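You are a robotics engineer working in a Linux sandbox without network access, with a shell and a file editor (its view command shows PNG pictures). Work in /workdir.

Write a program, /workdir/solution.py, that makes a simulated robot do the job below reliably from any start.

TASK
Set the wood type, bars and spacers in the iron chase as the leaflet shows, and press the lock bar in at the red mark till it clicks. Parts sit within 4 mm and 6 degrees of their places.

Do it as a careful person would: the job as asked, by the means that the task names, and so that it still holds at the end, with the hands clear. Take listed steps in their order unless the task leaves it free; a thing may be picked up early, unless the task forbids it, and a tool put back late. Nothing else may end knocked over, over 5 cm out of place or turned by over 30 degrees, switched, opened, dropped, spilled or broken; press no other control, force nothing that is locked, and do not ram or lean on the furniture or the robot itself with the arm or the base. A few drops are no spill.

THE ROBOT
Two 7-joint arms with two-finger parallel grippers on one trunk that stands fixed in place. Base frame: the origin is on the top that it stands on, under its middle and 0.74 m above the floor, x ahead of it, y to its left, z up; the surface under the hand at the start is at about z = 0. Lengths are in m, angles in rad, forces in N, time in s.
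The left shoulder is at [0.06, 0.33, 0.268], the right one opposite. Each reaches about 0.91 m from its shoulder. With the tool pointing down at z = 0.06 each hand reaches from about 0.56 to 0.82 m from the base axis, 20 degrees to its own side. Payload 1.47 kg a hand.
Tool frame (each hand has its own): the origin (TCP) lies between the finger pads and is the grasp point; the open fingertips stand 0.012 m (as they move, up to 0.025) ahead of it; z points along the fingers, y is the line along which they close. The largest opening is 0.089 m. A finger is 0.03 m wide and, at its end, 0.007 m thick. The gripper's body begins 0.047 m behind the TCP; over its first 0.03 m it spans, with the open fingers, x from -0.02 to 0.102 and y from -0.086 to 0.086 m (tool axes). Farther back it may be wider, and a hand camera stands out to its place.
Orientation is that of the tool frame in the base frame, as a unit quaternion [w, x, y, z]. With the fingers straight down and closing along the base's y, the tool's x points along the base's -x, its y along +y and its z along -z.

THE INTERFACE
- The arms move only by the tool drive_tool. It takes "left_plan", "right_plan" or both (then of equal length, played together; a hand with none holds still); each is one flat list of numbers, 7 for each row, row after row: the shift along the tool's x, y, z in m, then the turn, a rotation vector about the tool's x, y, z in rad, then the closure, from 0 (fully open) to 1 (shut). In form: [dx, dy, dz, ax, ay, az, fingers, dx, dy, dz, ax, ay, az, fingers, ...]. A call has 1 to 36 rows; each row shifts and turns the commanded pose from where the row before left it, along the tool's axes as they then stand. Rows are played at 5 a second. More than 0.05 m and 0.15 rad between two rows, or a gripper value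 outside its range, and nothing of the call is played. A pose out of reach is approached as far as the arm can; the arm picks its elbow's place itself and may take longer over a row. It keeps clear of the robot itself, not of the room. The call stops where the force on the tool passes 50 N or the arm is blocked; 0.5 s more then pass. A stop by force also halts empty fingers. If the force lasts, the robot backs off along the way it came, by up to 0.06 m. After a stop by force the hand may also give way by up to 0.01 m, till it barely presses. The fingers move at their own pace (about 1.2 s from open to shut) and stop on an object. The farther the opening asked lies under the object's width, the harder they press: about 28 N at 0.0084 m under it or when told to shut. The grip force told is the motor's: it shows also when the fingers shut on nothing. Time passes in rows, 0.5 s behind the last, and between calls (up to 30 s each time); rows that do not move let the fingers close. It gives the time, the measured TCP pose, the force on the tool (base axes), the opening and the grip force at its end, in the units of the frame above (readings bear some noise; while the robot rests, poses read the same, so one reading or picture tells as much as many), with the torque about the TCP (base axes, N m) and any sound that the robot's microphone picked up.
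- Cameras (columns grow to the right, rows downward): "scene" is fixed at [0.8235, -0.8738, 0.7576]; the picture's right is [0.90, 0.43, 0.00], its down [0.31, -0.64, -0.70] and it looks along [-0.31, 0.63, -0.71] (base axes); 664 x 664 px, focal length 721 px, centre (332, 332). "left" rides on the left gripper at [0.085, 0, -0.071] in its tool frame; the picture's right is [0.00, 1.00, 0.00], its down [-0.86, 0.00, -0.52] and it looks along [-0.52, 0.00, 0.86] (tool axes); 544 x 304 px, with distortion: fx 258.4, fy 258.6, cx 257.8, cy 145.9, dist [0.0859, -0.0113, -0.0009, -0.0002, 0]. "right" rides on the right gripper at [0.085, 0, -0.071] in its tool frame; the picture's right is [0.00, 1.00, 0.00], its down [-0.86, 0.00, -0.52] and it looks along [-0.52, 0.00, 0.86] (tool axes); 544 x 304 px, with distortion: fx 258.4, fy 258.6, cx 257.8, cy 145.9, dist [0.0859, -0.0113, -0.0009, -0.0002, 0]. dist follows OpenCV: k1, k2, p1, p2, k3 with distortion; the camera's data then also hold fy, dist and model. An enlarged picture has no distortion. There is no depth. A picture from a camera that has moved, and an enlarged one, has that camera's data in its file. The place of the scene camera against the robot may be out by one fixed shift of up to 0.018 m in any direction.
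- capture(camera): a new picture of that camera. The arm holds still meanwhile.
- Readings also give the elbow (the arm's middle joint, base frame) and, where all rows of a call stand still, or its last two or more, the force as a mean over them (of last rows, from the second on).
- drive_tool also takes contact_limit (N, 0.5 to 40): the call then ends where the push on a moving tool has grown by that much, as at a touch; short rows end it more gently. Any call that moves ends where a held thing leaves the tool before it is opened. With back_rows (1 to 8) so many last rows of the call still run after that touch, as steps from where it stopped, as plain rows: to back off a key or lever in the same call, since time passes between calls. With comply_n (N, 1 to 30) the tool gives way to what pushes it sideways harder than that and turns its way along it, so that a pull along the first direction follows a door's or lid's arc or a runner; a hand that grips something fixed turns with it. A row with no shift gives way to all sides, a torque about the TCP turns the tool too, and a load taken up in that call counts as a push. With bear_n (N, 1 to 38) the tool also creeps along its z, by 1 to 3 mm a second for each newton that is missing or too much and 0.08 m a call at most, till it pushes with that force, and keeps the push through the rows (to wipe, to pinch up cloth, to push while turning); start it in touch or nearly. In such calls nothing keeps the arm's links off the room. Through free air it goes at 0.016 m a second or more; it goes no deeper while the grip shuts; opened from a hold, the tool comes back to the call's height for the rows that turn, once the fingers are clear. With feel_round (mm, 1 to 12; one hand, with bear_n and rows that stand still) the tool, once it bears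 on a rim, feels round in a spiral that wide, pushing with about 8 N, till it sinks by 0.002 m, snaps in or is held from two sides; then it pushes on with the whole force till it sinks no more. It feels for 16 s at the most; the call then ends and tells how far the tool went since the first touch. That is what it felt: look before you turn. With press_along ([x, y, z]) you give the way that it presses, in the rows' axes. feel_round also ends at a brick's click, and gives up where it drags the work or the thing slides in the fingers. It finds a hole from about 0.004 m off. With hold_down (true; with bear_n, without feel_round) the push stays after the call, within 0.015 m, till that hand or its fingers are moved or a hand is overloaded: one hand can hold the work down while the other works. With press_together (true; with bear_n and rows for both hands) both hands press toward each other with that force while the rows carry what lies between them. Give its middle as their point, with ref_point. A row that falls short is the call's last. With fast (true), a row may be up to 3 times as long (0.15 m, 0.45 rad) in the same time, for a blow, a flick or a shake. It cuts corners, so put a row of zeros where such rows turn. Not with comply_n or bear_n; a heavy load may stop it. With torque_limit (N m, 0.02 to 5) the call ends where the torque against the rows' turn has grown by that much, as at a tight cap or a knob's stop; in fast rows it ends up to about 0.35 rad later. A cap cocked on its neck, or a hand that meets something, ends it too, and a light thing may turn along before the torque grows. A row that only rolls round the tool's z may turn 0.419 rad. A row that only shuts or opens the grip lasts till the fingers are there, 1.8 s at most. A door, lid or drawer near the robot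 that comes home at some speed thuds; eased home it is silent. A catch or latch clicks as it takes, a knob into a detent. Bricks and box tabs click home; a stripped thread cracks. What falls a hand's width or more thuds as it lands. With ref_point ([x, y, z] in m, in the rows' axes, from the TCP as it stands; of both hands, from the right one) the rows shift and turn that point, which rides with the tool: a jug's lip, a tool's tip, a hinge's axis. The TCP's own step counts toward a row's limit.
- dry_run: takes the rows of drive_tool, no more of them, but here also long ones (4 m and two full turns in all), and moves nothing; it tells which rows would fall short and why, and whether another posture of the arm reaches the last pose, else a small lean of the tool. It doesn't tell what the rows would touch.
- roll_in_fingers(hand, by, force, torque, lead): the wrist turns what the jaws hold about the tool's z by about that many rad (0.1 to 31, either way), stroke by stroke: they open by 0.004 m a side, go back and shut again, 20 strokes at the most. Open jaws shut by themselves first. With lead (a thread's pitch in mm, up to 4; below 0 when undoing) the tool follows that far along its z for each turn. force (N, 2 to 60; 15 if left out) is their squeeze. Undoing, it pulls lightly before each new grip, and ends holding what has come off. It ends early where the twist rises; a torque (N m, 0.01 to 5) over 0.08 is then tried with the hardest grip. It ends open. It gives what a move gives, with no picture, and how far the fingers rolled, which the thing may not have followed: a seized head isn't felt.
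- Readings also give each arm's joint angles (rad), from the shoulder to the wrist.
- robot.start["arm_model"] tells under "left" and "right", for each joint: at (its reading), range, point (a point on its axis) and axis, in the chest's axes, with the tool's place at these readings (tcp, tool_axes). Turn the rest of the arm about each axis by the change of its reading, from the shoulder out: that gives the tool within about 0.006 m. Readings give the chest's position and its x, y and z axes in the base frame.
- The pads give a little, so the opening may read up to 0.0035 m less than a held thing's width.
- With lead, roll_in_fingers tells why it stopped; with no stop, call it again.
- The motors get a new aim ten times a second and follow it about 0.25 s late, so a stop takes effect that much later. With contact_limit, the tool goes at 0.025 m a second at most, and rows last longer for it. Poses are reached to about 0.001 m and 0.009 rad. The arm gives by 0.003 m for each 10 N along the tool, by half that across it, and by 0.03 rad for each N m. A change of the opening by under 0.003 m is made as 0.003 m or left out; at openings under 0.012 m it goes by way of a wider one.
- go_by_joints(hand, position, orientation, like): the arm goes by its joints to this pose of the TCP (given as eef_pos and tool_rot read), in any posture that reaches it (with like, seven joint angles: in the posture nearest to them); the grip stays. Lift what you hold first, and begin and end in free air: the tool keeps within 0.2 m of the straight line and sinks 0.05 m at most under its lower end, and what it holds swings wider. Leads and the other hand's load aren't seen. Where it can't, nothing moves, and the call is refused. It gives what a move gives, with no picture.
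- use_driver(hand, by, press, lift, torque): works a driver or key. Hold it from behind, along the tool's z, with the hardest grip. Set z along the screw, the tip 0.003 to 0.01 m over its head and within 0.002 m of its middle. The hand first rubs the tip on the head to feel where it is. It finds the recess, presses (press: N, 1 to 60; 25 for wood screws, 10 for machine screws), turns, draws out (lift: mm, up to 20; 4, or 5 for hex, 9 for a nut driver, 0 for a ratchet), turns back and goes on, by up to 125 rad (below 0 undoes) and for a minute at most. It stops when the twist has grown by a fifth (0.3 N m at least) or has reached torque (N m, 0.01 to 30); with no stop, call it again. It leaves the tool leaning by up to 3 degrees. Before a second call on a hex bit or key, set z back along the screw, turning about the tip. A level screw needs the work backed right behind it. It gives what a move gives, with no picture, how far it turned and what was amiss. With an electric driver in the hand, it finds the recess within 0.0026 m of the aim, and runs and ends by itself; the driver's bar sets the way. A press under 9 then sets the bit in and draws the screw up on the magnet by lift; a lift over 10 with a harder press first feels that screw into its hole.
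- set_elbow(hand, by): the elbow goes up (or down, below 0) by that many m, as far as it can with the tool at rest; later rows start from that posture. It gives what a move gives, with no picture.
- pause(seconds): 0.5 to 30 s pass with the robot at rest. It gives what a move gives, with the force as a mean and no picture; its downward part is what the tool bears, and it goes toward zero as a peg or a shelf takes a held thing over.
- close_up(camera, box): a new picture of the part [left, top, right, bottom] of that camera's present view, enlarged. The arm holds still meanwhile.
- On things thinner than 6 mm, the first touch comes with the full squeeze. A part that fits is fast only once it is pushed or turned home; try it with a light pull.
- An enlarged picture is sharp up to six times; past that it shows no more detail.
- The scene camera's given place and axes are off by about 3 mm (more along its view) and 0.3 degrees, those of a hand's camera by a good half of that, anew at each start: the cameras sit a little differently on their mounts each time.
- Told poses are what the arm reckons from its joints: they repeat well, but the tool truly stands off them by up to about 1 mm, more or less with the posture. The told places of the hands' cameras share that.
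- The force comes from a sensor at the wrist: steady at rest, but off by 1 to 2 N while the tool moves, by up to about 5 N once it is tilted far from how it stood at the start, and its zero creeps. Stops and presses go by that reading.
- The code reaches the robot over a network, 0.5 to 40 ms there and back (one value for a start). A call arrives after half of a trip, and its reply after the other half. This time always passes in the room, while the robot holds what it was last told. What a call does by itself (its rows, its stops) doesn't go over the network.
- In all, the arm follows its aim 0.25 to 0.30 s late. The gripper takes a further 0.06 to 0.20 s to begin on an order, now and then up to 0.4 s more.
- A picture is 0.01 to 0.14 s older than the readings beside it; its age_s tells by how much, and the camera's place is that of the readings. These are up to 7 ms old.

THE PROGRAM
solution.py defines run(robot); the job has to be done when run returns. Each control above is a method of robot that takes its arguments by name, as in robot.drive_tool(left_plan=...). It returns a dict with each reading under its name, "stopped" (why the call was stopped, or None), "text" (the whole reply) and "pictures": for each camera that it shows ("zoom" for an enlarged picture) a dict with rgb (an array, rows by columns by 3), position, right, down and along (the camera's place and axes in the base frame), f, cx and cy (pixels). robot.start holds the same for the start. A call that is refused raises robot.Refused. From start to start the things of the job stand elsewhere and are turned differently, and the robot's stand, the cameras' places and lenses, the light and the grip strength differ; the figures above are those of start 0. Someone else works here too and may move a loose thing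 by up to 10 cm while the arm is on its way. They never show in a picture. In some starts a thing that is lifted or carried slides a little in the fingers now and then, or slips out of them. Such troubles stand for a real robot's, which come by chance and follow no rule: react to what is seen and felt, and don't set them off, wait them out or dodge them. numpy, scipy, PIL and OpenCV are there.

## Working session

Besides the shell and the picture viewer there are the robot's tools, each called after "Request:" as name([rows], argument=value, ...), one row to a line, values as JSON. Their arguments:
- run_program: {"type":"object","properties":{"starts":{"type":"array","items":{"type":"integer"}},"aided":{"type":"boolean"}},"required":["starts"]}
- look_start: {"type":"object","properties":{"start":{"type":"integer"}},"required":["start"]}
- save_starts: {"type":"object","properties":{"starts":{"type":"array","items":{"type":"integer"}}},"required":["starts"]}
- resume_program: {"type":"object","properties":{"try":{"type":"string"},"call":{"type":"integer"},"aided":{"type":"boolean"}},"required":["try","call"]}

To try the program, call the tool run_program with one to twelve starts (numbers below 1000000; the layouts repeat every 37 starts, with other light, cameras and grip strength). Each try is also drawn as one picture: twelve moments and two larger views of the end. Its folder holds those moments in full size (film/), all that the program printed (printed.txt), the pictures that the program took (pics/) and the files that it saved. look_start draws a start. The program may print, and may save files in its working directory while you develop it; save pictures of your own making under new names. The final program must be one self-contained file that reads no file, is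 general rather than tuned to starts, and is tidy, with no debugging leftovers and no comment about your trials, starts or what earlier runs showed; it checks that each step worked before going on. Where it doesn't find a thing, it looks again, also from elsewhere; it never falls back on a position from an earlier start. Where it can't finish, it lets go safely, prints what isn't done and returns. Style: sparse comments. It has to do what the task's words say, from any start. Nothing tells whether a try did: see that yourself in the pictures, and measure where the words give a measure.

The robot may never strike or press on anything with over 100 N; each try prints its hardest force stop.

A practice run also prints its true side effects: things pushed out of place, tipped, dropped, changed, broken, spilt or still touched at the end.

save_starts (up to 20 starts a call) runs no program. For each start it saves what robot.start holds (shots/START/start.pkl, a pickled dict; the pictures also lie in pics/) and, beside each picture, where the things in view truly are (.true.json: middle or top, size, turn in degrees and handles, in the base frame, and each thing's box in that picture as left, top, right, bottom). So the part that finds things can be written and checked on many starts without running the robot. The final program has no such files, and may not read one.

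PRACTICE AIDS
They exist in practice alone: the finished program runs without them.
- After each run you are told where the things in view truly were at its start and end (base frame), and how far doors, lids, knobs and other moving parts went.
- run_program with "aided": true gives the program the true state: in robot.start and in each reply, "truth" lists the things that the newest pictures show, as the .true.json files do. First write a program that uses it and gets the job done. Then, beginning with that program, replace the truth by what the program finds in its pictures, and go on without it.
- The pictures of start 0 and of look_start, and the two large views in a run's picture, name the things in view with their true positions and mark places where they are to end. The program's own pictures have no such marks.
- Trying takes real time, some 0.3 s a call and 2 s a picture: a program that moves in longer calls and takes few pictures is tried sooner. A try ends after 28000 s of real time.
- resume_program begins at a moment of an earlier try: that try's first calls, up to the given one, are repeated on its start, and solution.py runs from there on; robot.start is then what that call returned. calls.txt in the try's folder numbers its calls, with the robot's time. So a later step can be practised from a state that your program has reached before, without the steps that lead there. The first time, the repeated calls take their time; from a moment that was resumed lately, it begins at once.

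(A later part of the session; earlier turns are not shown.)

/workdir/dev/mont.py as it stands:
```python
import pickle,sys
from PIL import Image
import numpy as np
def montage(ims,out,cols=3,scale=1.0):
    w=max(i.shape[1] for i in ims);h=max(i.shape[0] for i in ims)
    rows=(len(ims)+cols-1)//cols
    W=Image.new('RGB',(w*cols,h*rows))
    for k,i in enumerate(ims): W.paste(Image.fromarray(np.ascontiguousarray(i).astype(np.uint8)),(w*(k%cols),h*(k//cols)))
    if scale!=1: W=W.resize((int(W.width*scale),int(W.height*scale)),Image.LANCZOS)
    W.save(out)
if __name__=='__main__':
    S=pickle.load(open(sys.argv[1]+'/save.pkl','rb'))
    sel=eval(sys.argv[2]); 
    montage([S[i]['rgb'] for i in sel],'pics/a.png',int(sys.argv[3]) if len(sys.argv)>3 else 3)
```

Request:
run_program(starts=[1,3,4,6,7,8,10,12,16,17], aided=true)

```text
start 1: the program ran to its end; ended at 56 s after 56 calls; force stops 0; side effects: none; picture: runs/009_start1/film.png
truly, at the start (base frame, m): furniture bar middle [0.366, -0.214, 0.018], turned -45.0 degrees; blank spacer middle [0.745, -0.387, 0.018], turned -47.0 degrees; poster letter o middle [0.841, -0.483, 0.021], turned -53.0 degrees; poster letter p middle [0.464, -0.215, 0.021], turned -45.0 degrees; poster letter e middle [0.375, -0.042, 0.021], turned 91.0 degrees; poster letter n middle [0.815, -0.541, 0.021], turned -152.0 degrees; blank spacer middle [0.738, -0.489, 0.018], turned -39.0 degrees; furniture bar middle [0.692, -0.539, 0.018], turned -45.0 degrees; poster letter s middle [0.497, -0.121, 0.021], turned 171.0 degrees; poster letter t middle [0.69, -0.441, 0.021], turned -45.0 degrees; poster letter u middle [0.441, -0.083, 0.021], turned 176.0 degrees; poster letter d middle [0.793,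 -0.435, 0.021], turned -42.0 degrees; poster letter i middle [0.392, -0.133, 0.021], turned -59.0 degrees; poster letter o middle [0.416, -0.167, 0.021], turned -45.0 degrees; furniture bar middle [0.32, -0.269, 0.018], turned -77.0 degrees; lock bar middle [0.648, -0.628, 0.018], turned -67.0 degrees
truly, at the end (base frame, m): furniture bar middle [0.366, -0.214, 0.018], turned -45.0 degrees; blank spacer middle [0.745, -0.387, 0.018], turned -47.0 degrees; poster letter o middle [0.841, -0.483, 0.021], turned -53.0 degrees; poster letter p middle [0.464, -0.215, 0.021], turned -45.0 degrees; poster letter e middle [0.375, -0.042, 0.021], turned 91.0 degrees; poster letter n middle [0.815, -0.541, 0.021], turned -152.0 degrees; blank spacer middle [0.738, -0.489, 0.018], turned -39.0 degrees; furniture bar middle [0.692, -0.539, 0.018], turned -45.0 degrees; poster letter s middle [0.497, -0.121, 0.021], turned 171.0 degrees; poster letter t middle [0.69, -0.441, 0.021], turned -45.0 degrees; poster letter u middle [0.441, -0.083, 0.021], turned 176.0 degrees; poster letter d middle [0.793, -0.435, 0.021], turned -42.0 degrees; poster letter i middle [0.392, -0.133, 0.021], turned -59.0 degrees; poster letter o middle [0.416, -0.167, 0.021], turned -45.0 degrees; furniture bar middle [0.32, -0.269, 0.018], turned -77.0 degrees; lock bar middle [0.648, -0.628, 0.018], turned -67.0 degrees

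start 3: the program ran to its end; ended at 55 s after 56 calls; force stops 0; side effects: none; picture: runs/009_start3/film.png
truly, at the start (base frame, m): furniture bar middle [0.331, -0.178, 0.018], turned -45.0 degrees; blank spacer middle [0.683, -0.331, 0.018], turned 141.0 degrees; poster letter o middle [0.834, -0.537, 0.021], turned -135.0 degrees; poster letter p middle [0.429, -0.18, 0.021], turned -45.0 degrees; poster letter e middle [0.401, -0.019, 0.021], turned -92.0 degrees; poster letter n middle [0.771, -0.495, 0.021], turned -117.0 degrees; blank spacer middle [0.703, -0.454, 0.018], turned -39.0 degrees; furniture bar middle [0.656, -0.503, 0.018], turned -45.0 degrees; poster letter s middle [0.503, -0.143, 0.021], turned -172.0 degrees; poster letter t middle [0.655, -0.406, 0.021], turned -45.0 degrees; poster letter u middle [0.248, -0.083, 0.021], turned 9.0 degrees; poster letter d middle [0.757, -0.4, 0.021], turned -42.0 degrees; poster letter i middle [0.332, -0.083, 0.021], turned -45.0 degrees; poster letter o middle [0.38, -0.132, 0.021], turned -45.0 degrees; furniture bar middle [0.295, -0.214, 0.018], turned -45.0 degrees; lock bar middle [0.624, -0.569, 0.02], turned -64.0 degrees
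truly, at the end (base frame, m): furniture bar middle [0.331, -0.178, 0.018], turned -45.0 degrees; blank spacer middle [0.683, -0.331, 0.018], turned 141.0 degrees; poster letter o middle [0.834, -0.537, 0.021], turned -135.0 degrees; poster letter p middle [0.429, -0.18, 0.021], turned -45.0 degrees; poster letter e middle [0.401, -0.019, 0.021], turned -92.0 degrees; poster letter n middle [0.771, -0.495, 0.021], turned -117.0 degrees; blank spacer middle [0.703, -0.454, 0.018], turned -39.0 degrees; furniture bar middle [0.656, -0.503, 0.018], turned -45.0 degrees; poster letter s middle [0.503, -0.143, 0.021], turned -172.0 degrees; poster letter t middle [0.655, -0.406, 0.021], turned -45.0 degrees; poster letter u middle [0.248, -0.083, 0.021], turned 9.0 degrees; poster letter d middle [0.757, -0.4, 0.021], turned -42.0 degrees; poster letter i middle [0.332, -0.083, 0.021], turned -45.0 degrees; poster letter o middle [0.38, -0.132, 0.021], turned -45.0 degrees; furniture bar middle [0.295, -0.214, 0.018], turned -45.0 degrees; lock bar middle [0.624, -0.569, 0.02], turned -64.0 degrees
truly, parts that move: titanium white pail handle turns from -126 (shut) to 126 (open) degrees: 126 at the start, 126 to 126 on the way, 126 at the end

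start 4: the program ran to its end; ended at 55 s after 56 calls; force stops 0; side effects: none; picture: runs/009_start4/film.png
truly, at the start (base frame, m): furniture bar middle [0.314, -0.164, 0.018], turned 138.0 degrees; blank spacer middle [0.709, -0.351, 0.018], turned -47.0 degrees; poster letter o middle [0.805, -0.448, 0.021], turned -53.0 degrees; poster letter p middle [0.429, -0.18, 0.021], turned -45.0 degrees; poster letter e middle [0.373, -0.02, 0.021], turned -48.0 degrees; poster letter n middle [0.763, -0.496, 0.021], turned 166.0 degrees; blank spacer middle [0.703, -0.454, 0.018], turned -39.0 degrees; furniture bar middle [0.656, -0.503, 0.018], turned -45.0 degrees; poster letter s middle [0.494, -0.107, 0.021], turned 153.0 degrees; poster letter t middle [0.655, -0.406, 0.021], turned -45.0 degrees; poster letter u middle [0.435, -0.077, 0.021], turned -41.0 degrees; poster letter d middle [0.757, -0.4, 0.021], turned -42.0 degrees; poster letter i middle [0.277, -0.051, 0.021], turned -96.0 degrees; poster letter o middle [0.397, -0.12, 0.021], turned -151.0 degrees; furniture bar middle [0.295, -0.214, 0.018], turned -45.0 degrees; lock bar middle [0.558, -0.532, 0.019], turned -178.0 degrees
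truly, at the end (base frame, m): furniture bar middle [0.314, -0.164, 0.018], turned 138.0 degrees; blank spacer middle [0.709, -0.351, 0.018], turned -47.0 degrees; poster letter o middle [0.805, -0.448, 0.021], turned -53.0 degrees; poster letter p middle [0.429, -0.18, 0.021], turned -45.0 degrees; poster letter e middle [0.373, -0.02, 0.021], turned -48.0 degrees; poster letter n middle [0.763, -0.496, 0.021], turned 166.0 degrees; blank spacer middle [0.703, -0.454, 0.018], turned -39.0 degrees; furniture bar middle [0.656, -0.503, 0.018], turned -45.0 degrees; poster letter s middle [0.494, -0.107, 0.021], turned 153.0 degrees; poster letter t middle [0.655, -0.406, 0.021], turned -45.0 degrees; poster letter u middle [0.435, -0.077, 0.021], turned -41.0 degrees; poster letter d middle [0.757, -0.4, 0.021], turned -42.0 degrees; poster letter i middle [0.277, -0.051, 0.021], turned -96.0 degrees; poster letter o middle [0.397, -0.12, 0.021], turned -151.0 degrees; furniture bar middle [0.295, -0.214, 0.018], turned -45.0 degrees; lock bar middle [0.558, -0.532, 0.019], turned -178.0 degrees

start 6: the program ran to its end; ended at 56 s after 56 calls; force stops 0; side effects: none; picture: runs/009_start6/film.png
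truly, at the start (base frame, m): furniture bar middle [0.331, -0.178, 0.018], turned -45.0 degrees; blank spacer middle [0.709, -0.351, 0.018], turned -47.0 degrees; poster letter o middle [0.854, -0.499, 0.021], turned -36.0 degrees; poster letter p middle [0.472, -0.185, 0.021], turned -134.0 degrees; poster letter e middle [0.387, -0.029, 0.021], turned -47.0 degrees; poster letter n middle [0.773, -0.575, 0.021], turned -41.0 degrees; blank spacer middle [0.703, -0.454, 0.018], turned -39.0 degrees; furniture bar middle [0.656, -0.503, 0.018], turned -45.0 degrees; poster letter s middle [0.483, -0.125, 0.021], turned -47.0 degrees; poster letter t middle [0.655, -0.406, 0.021], turned -45.0 degrees; poster letter u middle [0.435, -0.077, 0.021], turned -41.0 degrees; poster letter d middle [0.736, -0.4, 0.021], turned 102.0 degrees; poster letter i middle [0.313, -0.055, 0.021], turned 27.0 degrees; poster letter o middle [0.373, -0.117, 0.021], turned 35.0 degrees; furniture bar middle [0.254, -0.221, 0.017], turned -72.0 degrees; lock bar middle [0.62, -0.54, 0.02], turned -45.0 degrees
truly, at the end (base frame, m): furniture bar middle [0.331, -0.178, 0.018], turned -45.0 degrees; blank spacer middle [0.709, -0.351, 0.018], turned -47.0 degrees; poster letter o middle [0.854, -0.499, 0.021], turned -36.0 degrees; poster letter p middle [0.472, -0.185, 0.021], turned -134.0 degrees; poster letter e middle [0.387, -0.029, 0.021], turned -47.0 degrees; poster letter n middle [0.773, -0.575, 0.021], turned -41.0 degrees; blank spacer middle [0.703, -0.454, 0.018], turned -39.0 degrees; furniture bar middle [0.656, -0.503, 0.018], turned -45.0 degrees; poster letter s middle [0.483, -0.125, 0.021], turned -47.0 degrees; poster letter t middle [0.655, -0.406,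 0.021], turned -45.0 degrees; poster letter u middle [0.435, -0.077, 0.021], turned -41.0 degrees; poster letter d middle [0.736, -0.4, 0.021], turned 102.0 degrees; poster letter i middle [0.313, -0.055, 0.021], turned 27.0 degrees; poster letter o middle [0.373, -0.117, 0.021], turned 35.0 degrees; furniture bar middle [0.254, -0.221, 0.017], turned -72.0 degrees; lock bar middle [0.62, -0.54, 0.02], turned -45.0 degrees

start 7: the program ran to its end; ended at 57 s after 56 calls; force stops 0; side effects: none; picture: runs/009_start7/film.png
truly, at the start (base frame, m): furniture bar middle [0.293, -0.155, 0.018], turned 137.0 degrees; blank spacer middle [0.682, -0.325, 0.018], turned 161.0 degrees; poster letter o middle [0.88, -0.456, 0.02], turned -5.0 degrees; poster letter p middle [0.436, -0.214, 0.021], turned 165.0 degrees; poster letter e middle [0.315, -0.04, 0.021], turned 130.0 degrees; poster letter n middle [0.751, -0.502, 0.021], turned -44.0 degrees; blank spacer middle [0.707, -0.471, 0.018], turned 68.0 degrees; furniture bar middle [0.641, -0.472, 0.018], turned -40.0 degrees; poster letter s middle [0.494, -0.155, 0.021], turned 45.0 degrees; poster letter t middle [0.655, -0.406, 0.021], turned -45.0 degrees; poster letter u middle [0.373, -0.054, 0.021], turned 47.0 degrees; poster letter d middle [0.757, -0.4, 0.021], turned -42.0 degrees; poster letter i middle [0.332, -0.083, 0.021], turned -45.0 degrees; poster letter o middle [0.358, -0.137, 0.021], turned 125.0 degrees; furniture bar middle [0.295, -0.214, 0.018], turned -45.0 degrees; lock bar middle [0.59, -0.564, 0.019], turned -173.0 degrees
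truly, at the end (base frame, m): furniture bar middle [0.293, -0.155, 0.018], turned 137.0 degrees; blank spacer middle [0.682, -0.325, 0.018], turned 161.0 degrees; poster letter o middle [0.88, -0.456, 0.02], turned -5.0 degrees; poster letter p middle [0.436, -0.214, 0.021], turned 165.0 degrees; poster letter e middle [0.315, -0.04, 0.021], turned 130.0 degrees; poster letter n middle [0.751, -0.502, 0.021], turned -44.0 degrees; blank spacer middle [0.707, -0.471, 0.018], turned 68.0 degrees; furniture bar middle [0.641, -0.472, 0.018], turned -40.0 degrees; poster letter s middle [0.494, -0.155, 0.021], turned 45.0 degrees; poster letter t middle [0.655, -0.406, 0.021], turned -45.0 degrees; poster letter u middle [0.373, -0.054, 0.021], turned 47.0 degrees; poster letter d middle [0.757, -0.4, 0.021], turned -42.0 degrees; poster letter i middle [0.332, -0.083, 0.021], turned -45.0 degrees; poster letter o middle [0.358, -0.137, 0.021], turned 125.0 degrees; furniture bar middle [0.295, -0.214, 0.018], turned -45.0 degrees; lock bar middle [0.59, -0.564, 0.019], turned -173.0 degrees

start 8: the program ran to its end; ended at 57 s after 56 calls; force stops 0; side effects: none; picture: runs/009_start8/film.png
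truly, at the start (base frame, m): furniture bar middle [0.331, -0.178, 0.018], turned -45.0 degrees; blank spacer middle [0.711, -0.324, 0.018], turned -133.0 degrees; poster letter o middle [0.892, -0.466, 0.019], turned 109.0 degrees; poster letter p middle [0.462, -0.191, 0.021], turned 149.0 degrees; poster letter e middle [0.385, -0.054, 0.021], turned 127.0 degrees; poster letter n middle [0.852, -0.546, 0.019], turned 88.0 degrees; blank spacer middle [0.701, -0.474, 0.018], turned -35.0 degrees; furniture bar middle [0.656, -0.503, 0.018], turned -45.0 degrees; poster letter s middle [0.534, -0.153, 0.021], turned 41.0 degrees; poster letter t middle [0.651, -0.383, 0.021], turned -98.0 degrees; poster letter u middle [0.449, -0.124, 0.021], turned -145.0 degrees; poster letter d middle [0.757, -0.4, 0.021], turned -42.0 degrees; poster letter i middle [0.31, -0.081, 0.021], turned 52.0 degrees; poster letter o middle [0.38, -0.132, 0.021], turned -45.0 degrees; furniture bar middle [0.295, -0.214, 0.018], turned -45.0 degrees; lock bar middle [0.661, -0.63, 0.02], turned -64.0 degrees
truly, at the end (base frame, m): furniture bar middle [0.331, -0.178, 0.018], turned -45.0 degrees; blank spacer middle [0.711, -0.324, 0.018], turned -133.0 degrees; poster letter o middle [0.892, -0.466, 0.019], turned 109.0 degrees; poster letter p middle [0.462, -0.191, 0.021], turned 149.0 degrees; poster letter e middle [0.385, -0.054, 0.021], turned 127.0 degrees; poster letter n middle [0.852, -0.546, 0.019], turned 88.0 degrees; blank spacer middle [0.701, -0.474, 0.018], turned -35.0 degrees; furniture bar middle [0.656, -0.503, 0.018], turned -45.0 degrees; poster letter s middle [0.534, -0.153, 0.021], turned 41.0 degrees; poster letter t middle [0.651, -0.383, 0.021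], turned -98.0 degrees; poster letter u middle [0.449, -0.124, 0.021], turned -145.0 degrees; poster letter d middle [0.757, -0.4, 0.021], turned -42.0 degrees; poster letter i middle [0.31, -0.081, 0.021], turned 52.0 degrees; poster letter o middle [0.38, -0.132, 0.021], turned -45.0 degrees; furniture bar middle [0.295, -0.214, 0.018], turned -45.0 degrees; lock bar middle [0.661, -0.63, 0.02], turned -64.0 degrees

start 10: the program ran to its end; ended at 56 s after 56 calls; force stops 0; side effects: none; picture: runs/009_start10/film.png
truly, at the start (base frame, m): furniture bar middle [0.296, -0.214, 0.018], turned -45.0 degrees; blank spacer middle [0.674, -0.387, 0.018], turned -47.0 degrees; poster letter o middle [0.778, -0.475, 0.021], turned -158.0 degrees; poster letter p middle [0.387, -0.239, 0.021], turned 103.0 degrees; poster letter n middle [0.724, -0.559, 0.021], turned 142.0 degrees; blank spacer middle [0.668, -0.489, 0.018], turned -39.0 degrees; furniture bar middle [0.621, -0.539, 0.018], turned -45.0 degrees; poster letter s middle [0.429, -0.184, 0.021], turned 179.0 degrees; poster letter t middle [0.619, -0.441, 0.021], turned -45.0 degrees; poster letter u middle [0.409, -0.112, 0.021], turned 87.0 degrees; poster letter d middle [0.722, -0.435, 0.021], turned -42.0 degrees; poster letter i middle [0.302, -0.145, 0.021], turned -52.0 degrees; poster letter o middle [0.345, -0.167, 0.021], turned -45.0 degrees; furniture bar middle [0.24, -0.278, 0.017], turned 168.0 degrees; lock bar middle [0.585, -0.575, 0.02], turned -45.0 degrees; iron chase middle [0.484, -0.35, 0.019], turned -45.0 degrees
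truly, at the end (base frame, m): furniture bar middle [0.296, -0.214, 0.018], turned -45.0 degrees; blank spacer middle [0.674, -0.387, 0.018], turned -47.0 degrees; poster letter o middle [0.778, -0.475, 0.021], turned -158.0 degrees; poster letter p middle [0.387, -0.239, 0.021], turned 103.0 degrees; poster letter e middle [0.284, -0.071, 0.021], turned 167.0 degrees; poster letter n middle [0.724, -0.559, 0.021], turned 142.0 degrees; blank spacer middle [0.668, -0.489, 0.018], turned -39.0 degrees; furniture bar middle [0.621, -0.539, 0.018], turned -45.0 degrees; poster letter s middle [0.429, -0.184, 0.021], turned 179.0 degrees; poster letter t middle [0.619, -0.441, 0.021], turned -45.0 degrees; poster letter u middle [0.409, -0.112, 0.021], turned 87.0 degrees; poster letter d middle [0.722, -0.435, 0.021], turned -42.0 degrees; poster letter i middle [0.302, -0.145, 0.021], turned -52.0 degrees; poster letter o middle [0.345, -0.167, 0.021], turned -45.0 degrees; furniture bar middle [0.24, -0.278, 0.017], turned 168.0 degrees; lock bar middle [0.585, -0.575, 0.02], turned -45.0 degrees

start 12: the program ran to its end; ended at 59 s after 56 calls; force stops 0; side effects: none; picture: runs/009_start12/film.png
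truly, at the start (base frame, m): furniture bar middle [0.331, -0.178, 0.018], turned -45.0 degrees; blank spacer middle [0.709, -0.351, 0.018], turned -47.0 degrees; poster letter o middle [0.888, -0.461, 0.019], turned -40.0 degrees; poster letter p middle [0.429, -0.18, 0.021], turned -45.0 degrees; poster letter e middle [0.387, -0.029, 0.021], turned -47.0 degrees; poster letter n middle [0.769, -0.583, 0.021], turned -3.0 degrees; blank spacer middle [0.703, -0.47, 0.018], turned -1.0 degrees; furniture bar middle [0.656, -0.503, 0.018], turned -45.0 degrees; poster letter s middle [0.483, -0.125, 0.021], turned -47.0 degrees; poster letter t middle [0.643, -0.374, 0.021], turned -40.0 degrees; poster letter u middle [0.41, -0.089, 0.021], turned -130.0 degrees; poster letter d middle [0.757, -0.4, 0.021], turned -42.0 degrees; poster letter i middle [0.32, -0.045, 0.021], turned 156.0 degrees; poster letter o middle [0.352, -0.127, 0.021], turned -150.0 degrees; furniture bar middle [0.295, -0.214, 0.018], turned -45.0 degrees; lock bar middle [0.602, -0.562, 0.02], turned 97.0 degrees
truly, at the end (base frame, m): furniture bar middle [0.331, -0.178, 0.018], turned -45.0 degrees; blank spacer middle [0.709, -0.351, 0.018], turned -47.0 degrees; poster letter o middle [0.888, -0.461, 0.019], turned -40.0 degrees; poster letter p middle [0.429, -0.18, 0.021], turned -45.0 degrees; poster letter e middle [0.387, -0.029, 0.021], turned -47.0 degrees; poster letter n middle [0.769, -0.583, 0.021], turned -3.0 degrees; blank spacer middle [0.703, -0.47, 0.018], turned -1.0 degrees; furniture bar middle [0.656, -0.503, 0.018], turned -45.0 degrees; poster letter s middle [0.483, -0.125, 0.021], turned -47.0 degrees; poster letter t middle [0.643, -0.374, 0.021],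 turned -40.0 degrees; poster letter u middle [0.41, -0.089, 0.021], turned -130.0 degrees; poster letter d middle [0.757, -0.4, 0.021], turned -42.0 degrees; poster letter i middle [0.32, -0.045, 0.021], turned 156.0 degrees; poster letter o middle [0.352, -0.127, 0.021], turned -150.0 degrees; furniture bar middle [0.295, -0.214, 0.018], turned -45.0 degrees; lock bar middle [0.602, -0.562, 0.02], turned 97.0 degrees

start 16: the program ran to its end; ended at 59 s after 56 calls; force stops 0; side effects: none; picture: runs/009_start16/film.png
truly, at the start (base frame, m): furniture bar middle [0.296, -0.214, 0.018], turned -45.0 degrees; blank spacer middle [0.663, -0.363, 0.018], turned -136.0 degrees; poster letter o middle [0.827, -0.493, 0.021], turned -58.0 degrees; poster letter p middle [0.404, -0.231, 0.021], turned -99.0 degrees; poster letter n middle [0.775, -0.56, 0.021], turned -17.0 degrees; blank spacer middle [0.668, -0.489, 0.018], turned -39.0 degrees; furniture bar middle [0.621, -0.539, 0.018], turned -45.0 degrees; poster letter s middle [0.47, -0.182, 0.021], turned 116.0 degrees; poster letter t middle [0.592, -0.439, 0.021], turned -110.0 degrees; poster letter u middle [0.225, -0.023, 0.013], turned 173.0 degrees; poster letter d middle [0.717, -0.443, 0.021], turned 159.0 degrees; poster letter i middle [0.235, -0.108, 0.021], turned 40.0 degrees; poster letter o middle [0.357, -0.177, 0.021], turned -101.0 degrees; furniture bar middle [0.257, -0.285, 0.018], turned -60.0 degrees; lock bar middle [0.585, -0.575, 0.02], turned -45.0 degrees; iron chase middle [0.484, -0.35, 0.019], turned -45.0 degrees
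truly, at the end (base frame, m): furniture bar middle [0.296, -0.214, 0.018], turned -45.0 degrees; blank spacer middle [0.663, -0.363, 0.018], turned -136.0 degrees; poster letter o middle [0.827, -0.493, 0.021], turned -58.0 degrees; poster letter p middle [0.404, -0.231, 0.021], turned -99.0 degrees; poster letter e middle [0.351, -0.064, 0.021], turned -47.0 degrees; poster letter n middle [0.775, -0.56, 0.021], turned -17.0 degrees; blank spacer middle [0.668, -0.489, 0.018], turned -39.0 degrees; furniture bar middle [0.621, -0.539, 0.018], turned -45.0 degrees; poster letter s middle [0.47, -0.182, 0.021], turned 116.0 degrees; poster letter t middle [0.592, -0.439, 0.021], turned -110.0 degrees; poster letter u middle [0.225, -0.023, 0.013], turned 173.0 degrees; poster letter d middle [0.717, -0.443, 0.021], turned 159.0 degrees; poster letter i middle [0.235, -0.108, 0.021], turned 40.0 degrees; poster letter o middle [0.357, -0.177, 0.021], turned -101.0 degrees; furniture bar middle [0.257, -0.285, 0.018], turned -60.0 degrees; lock bar middle [0.585, -0.575, 0.02], turned -45.0 degrees

start 17: the program ran to its end; ended at 56 s after 56 calls; force stops 0; side effects: none; picture: runs/009_start17/film.png
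truly, at the start (base frame, m): furniture bar middle [0.402, -0.249, 0.018], turned -45.0 degrees; blank spacer middle [0.745, -0.413, 0.018], turned -93.0 degrees; poster letter o middle [0.892, -0.523, 0.021], turned -122.0 degrees; poster letter p middle [0.495, -0.229, 0.021], turned -74.0 degrees; poster letter e middle [0.401, -0.049, 0.021], turned 134.0 degrees; poster letter n middle [0.827, -0.6, 0.021], turned -29.0 degrees; blank spacer middle [0.752, -0.523, 0.018], turned -53.0 degrees; furniture bar middle [0.727, -0.574, 0.018], turned -45.0 degrees; poster letter s middle [0.544, -0.201, 0.021], turned -138.0 degrees; poster letter t middle [0.725, -0.477, 0.021], turned -45.0 degrees; poster letter u middle [0.436, -0.095, 0.021], turned 131.0 degrees; poster letter d middle [0.828, -0.47, 0.021], turned -42.0 degrees; poster letter i middle [0.341, -0.12, 0.021], turned -32.0 degrees; poster letter o middle [0.416, -0.174, 0.021], turned -161.0 degrees; furniture bar middle [0.333, -0.305, 0.017], turned -71.0 degrees; lock bar middle [0.674, -0.588, 0.02], turned -35.0 degrees
truly, at the end (base frame, m): furniture bar middle [0.402, -0.249, 0.018], turned -45.0 degrees; blank spacer middle [0.745, -0.413, 0.018], turned -93.0 degrees; poster letter o middle [0.892, -0.523, 0.021], turned -122.0 degrees; poster letter p middle [0.495, -0.229, 0.021], turned -74.0 degrees; poster letter e middle [0.401, -0.049, 0.021], turned 134.0 degrees; poster letter n middle [0.827, -0.6, 0.021], turned -29.0 degrees; blank spacer middle [0.752, -0.523, 0.018], turned -53.0 degrees; furniture bar middle [0.727, -0.574, 0.018], turned -45.0 degrees; poster letter s middle [0.544, -0.201, 0.021], turned -138.0 degrees; poster letter t middle [0.725, -0.477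, 0.021], turned -45.0 degrees; poster letter u middle [0.436, -0.095, 0.021], turned 131.0 degrees; poster letter d middle [0.828, -0.47, 0.021], turned -42.0 degrees; poster letter i middle [0.341, -0.12, 0.021], turned -32.0 degrees; poster letter o middle [0.416, -0.174, 0.021], turned -161.0 degrees; furniture bar middle [0.333, -0.305, 0.017], turned -71.0 degrees; lock bar middle [0.674, -0.588, 0.02], turned -35.0 degrees
```

```bash
cd /workdir
python3 - <<'EOF'
import sys,glob; sys.path.insert(0,'dev')
from mont import *
ims=[]
for r in ['runs/008_start0']+sorted(glob.glob('runs/009_*')):
    S=pickle.load(open(r+'/save.pkl','rb'))['pics']
    z=[d for d in S if d['tag']=='surz']; f=[d for d in S if d['tag']=='sur']
    ims+= [z[4]['rgb']]
    out=[]
    for k in (0,3):
      for d in z[4*k:4*k+4]:
        F=f[k]; s=d['f']/F['f']; 
        a=d['rgb'][100:200,200:340].reshape(-1,3).mean(0)
        x0,x1=[int(round((x-d['cx'])/s+F['cx'])) for x in(200,340)]; y0,y1=[int(round((y-d['cy'])/s+F['cy'])) for y in(100,200)]
        out.append(np.round((a/F['rgb'][y0:y1,x0:x1].reshape(-1,3).mean(0))[1],2))
    print(r,np.array(out))
    if '16' in r: extra=z[20]['rgb']
montage(ims+[extra],'pics/a.png',3,0.9)
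EOF
```

```text
runs/008_start0 [1.08 1.04 0.99 1.01 1.04 0.99 1.11 1.1 ]
runs/009_start1 [0.98 1.06 0.99 1.01 0.98 0.99 0.97 0.94]
runs/009_start10 [0.97 0.94 0.92 1.04 0.91 0.92 0.87 0.89]
runs/009_start12 [1.   0.98 1.06 0.95 1.   0.93 0.94 0.96]
runs/009_start16 [0.94 1.07 0.94 0.92 1.05 1.06 1.01 1.04]
runs/009_start17 [0.96 1.04 0.96 1.   1.   0.89 0.98 0.98]
runs/009_start3 [1.03 1.04 1.02 1.07 0.96 1.1  1.06 1.  ]
runs/009_start4 [1.11 1.05 1.09 1.16 1.11 1.03 1.11 1.07]
runs/009_start6 [0.97 1.01 1.08 1.   1.1  1.01 0.99 1.  ]
runs/009_start7 [0.99 1.   1.02 1.07 0.97 1.11 1.04 1.14]
runs/009_start8 [0.98 1.02 0.94 0.98 0.92 0.94 0.98 0.99]
```

View /workdir/pics/a.png

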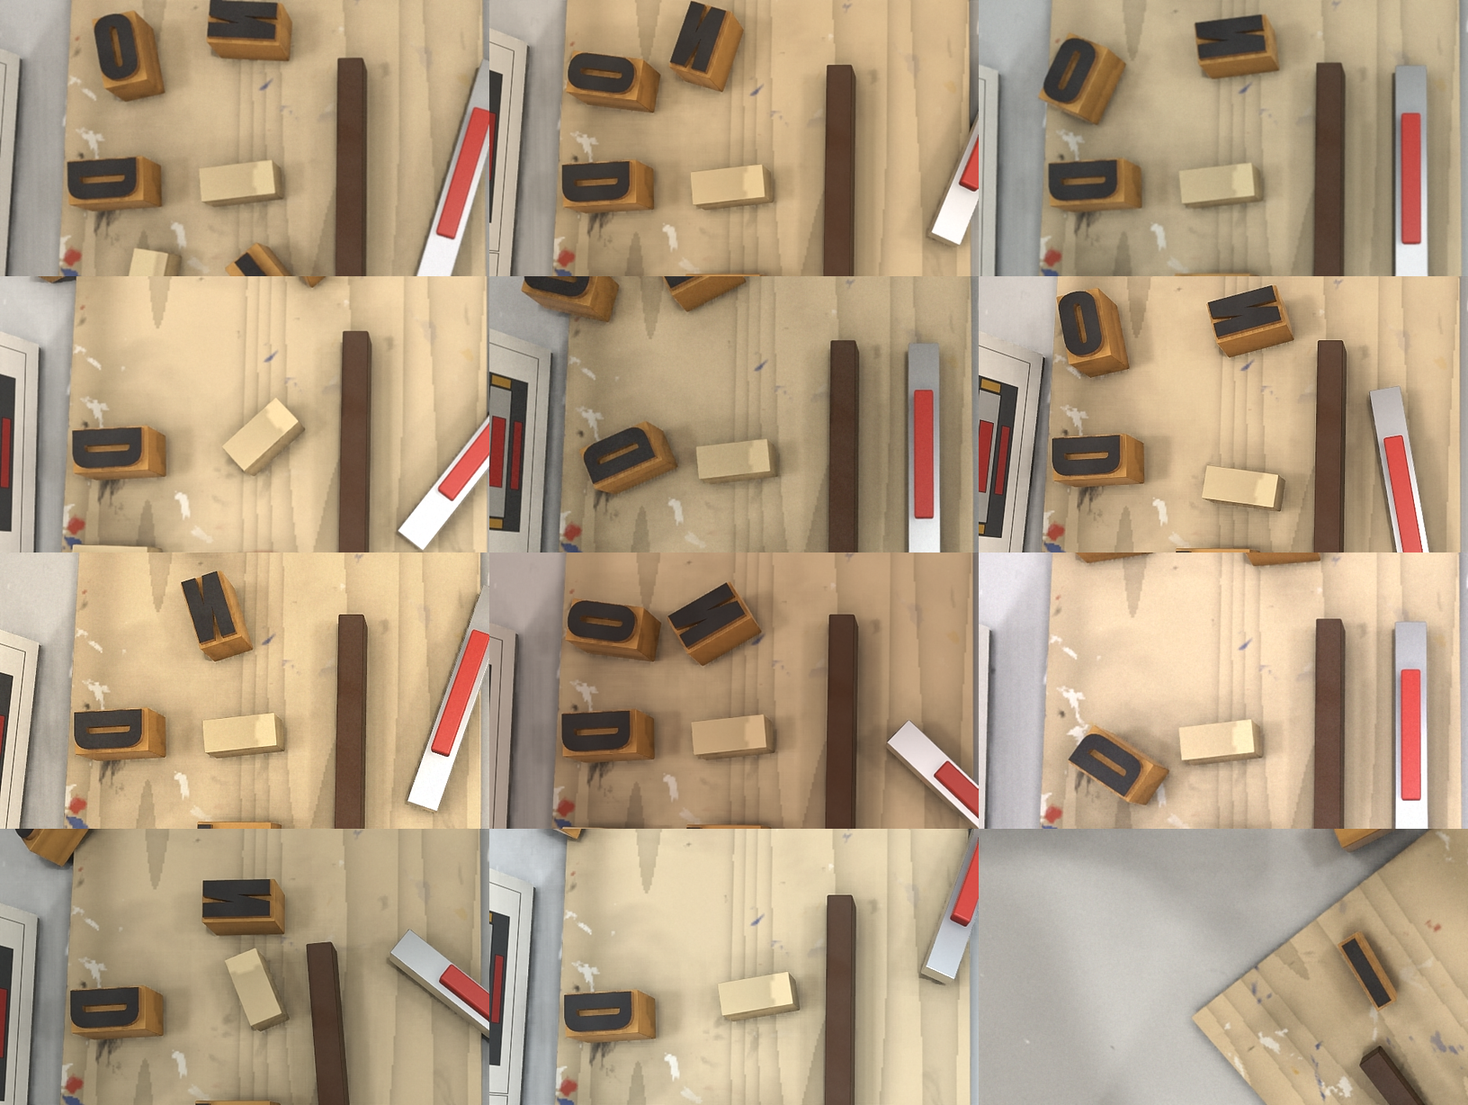

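```bash
cd /workdir; ls; ls src dev runs
```

```text
dev
pics
runs
shots
solution.py
src
start0
stats.py
dev:
base0.py
e1.py
e2.py
e3.py
e4.py
e5.py
e6.py
fit0.pkl
fit0.py
leaf.py
mont.py
rect1.py

runs:
002_start0
003_start0
004_start0
005_start0
006_start0
007_start0
008_start0
009_start1
009_start10
009_start12
009_start16
009_start17
009_start3
009_start4
009_start6
009_start7
009_start8

src:
10_geometry.py
20_arm.py
```

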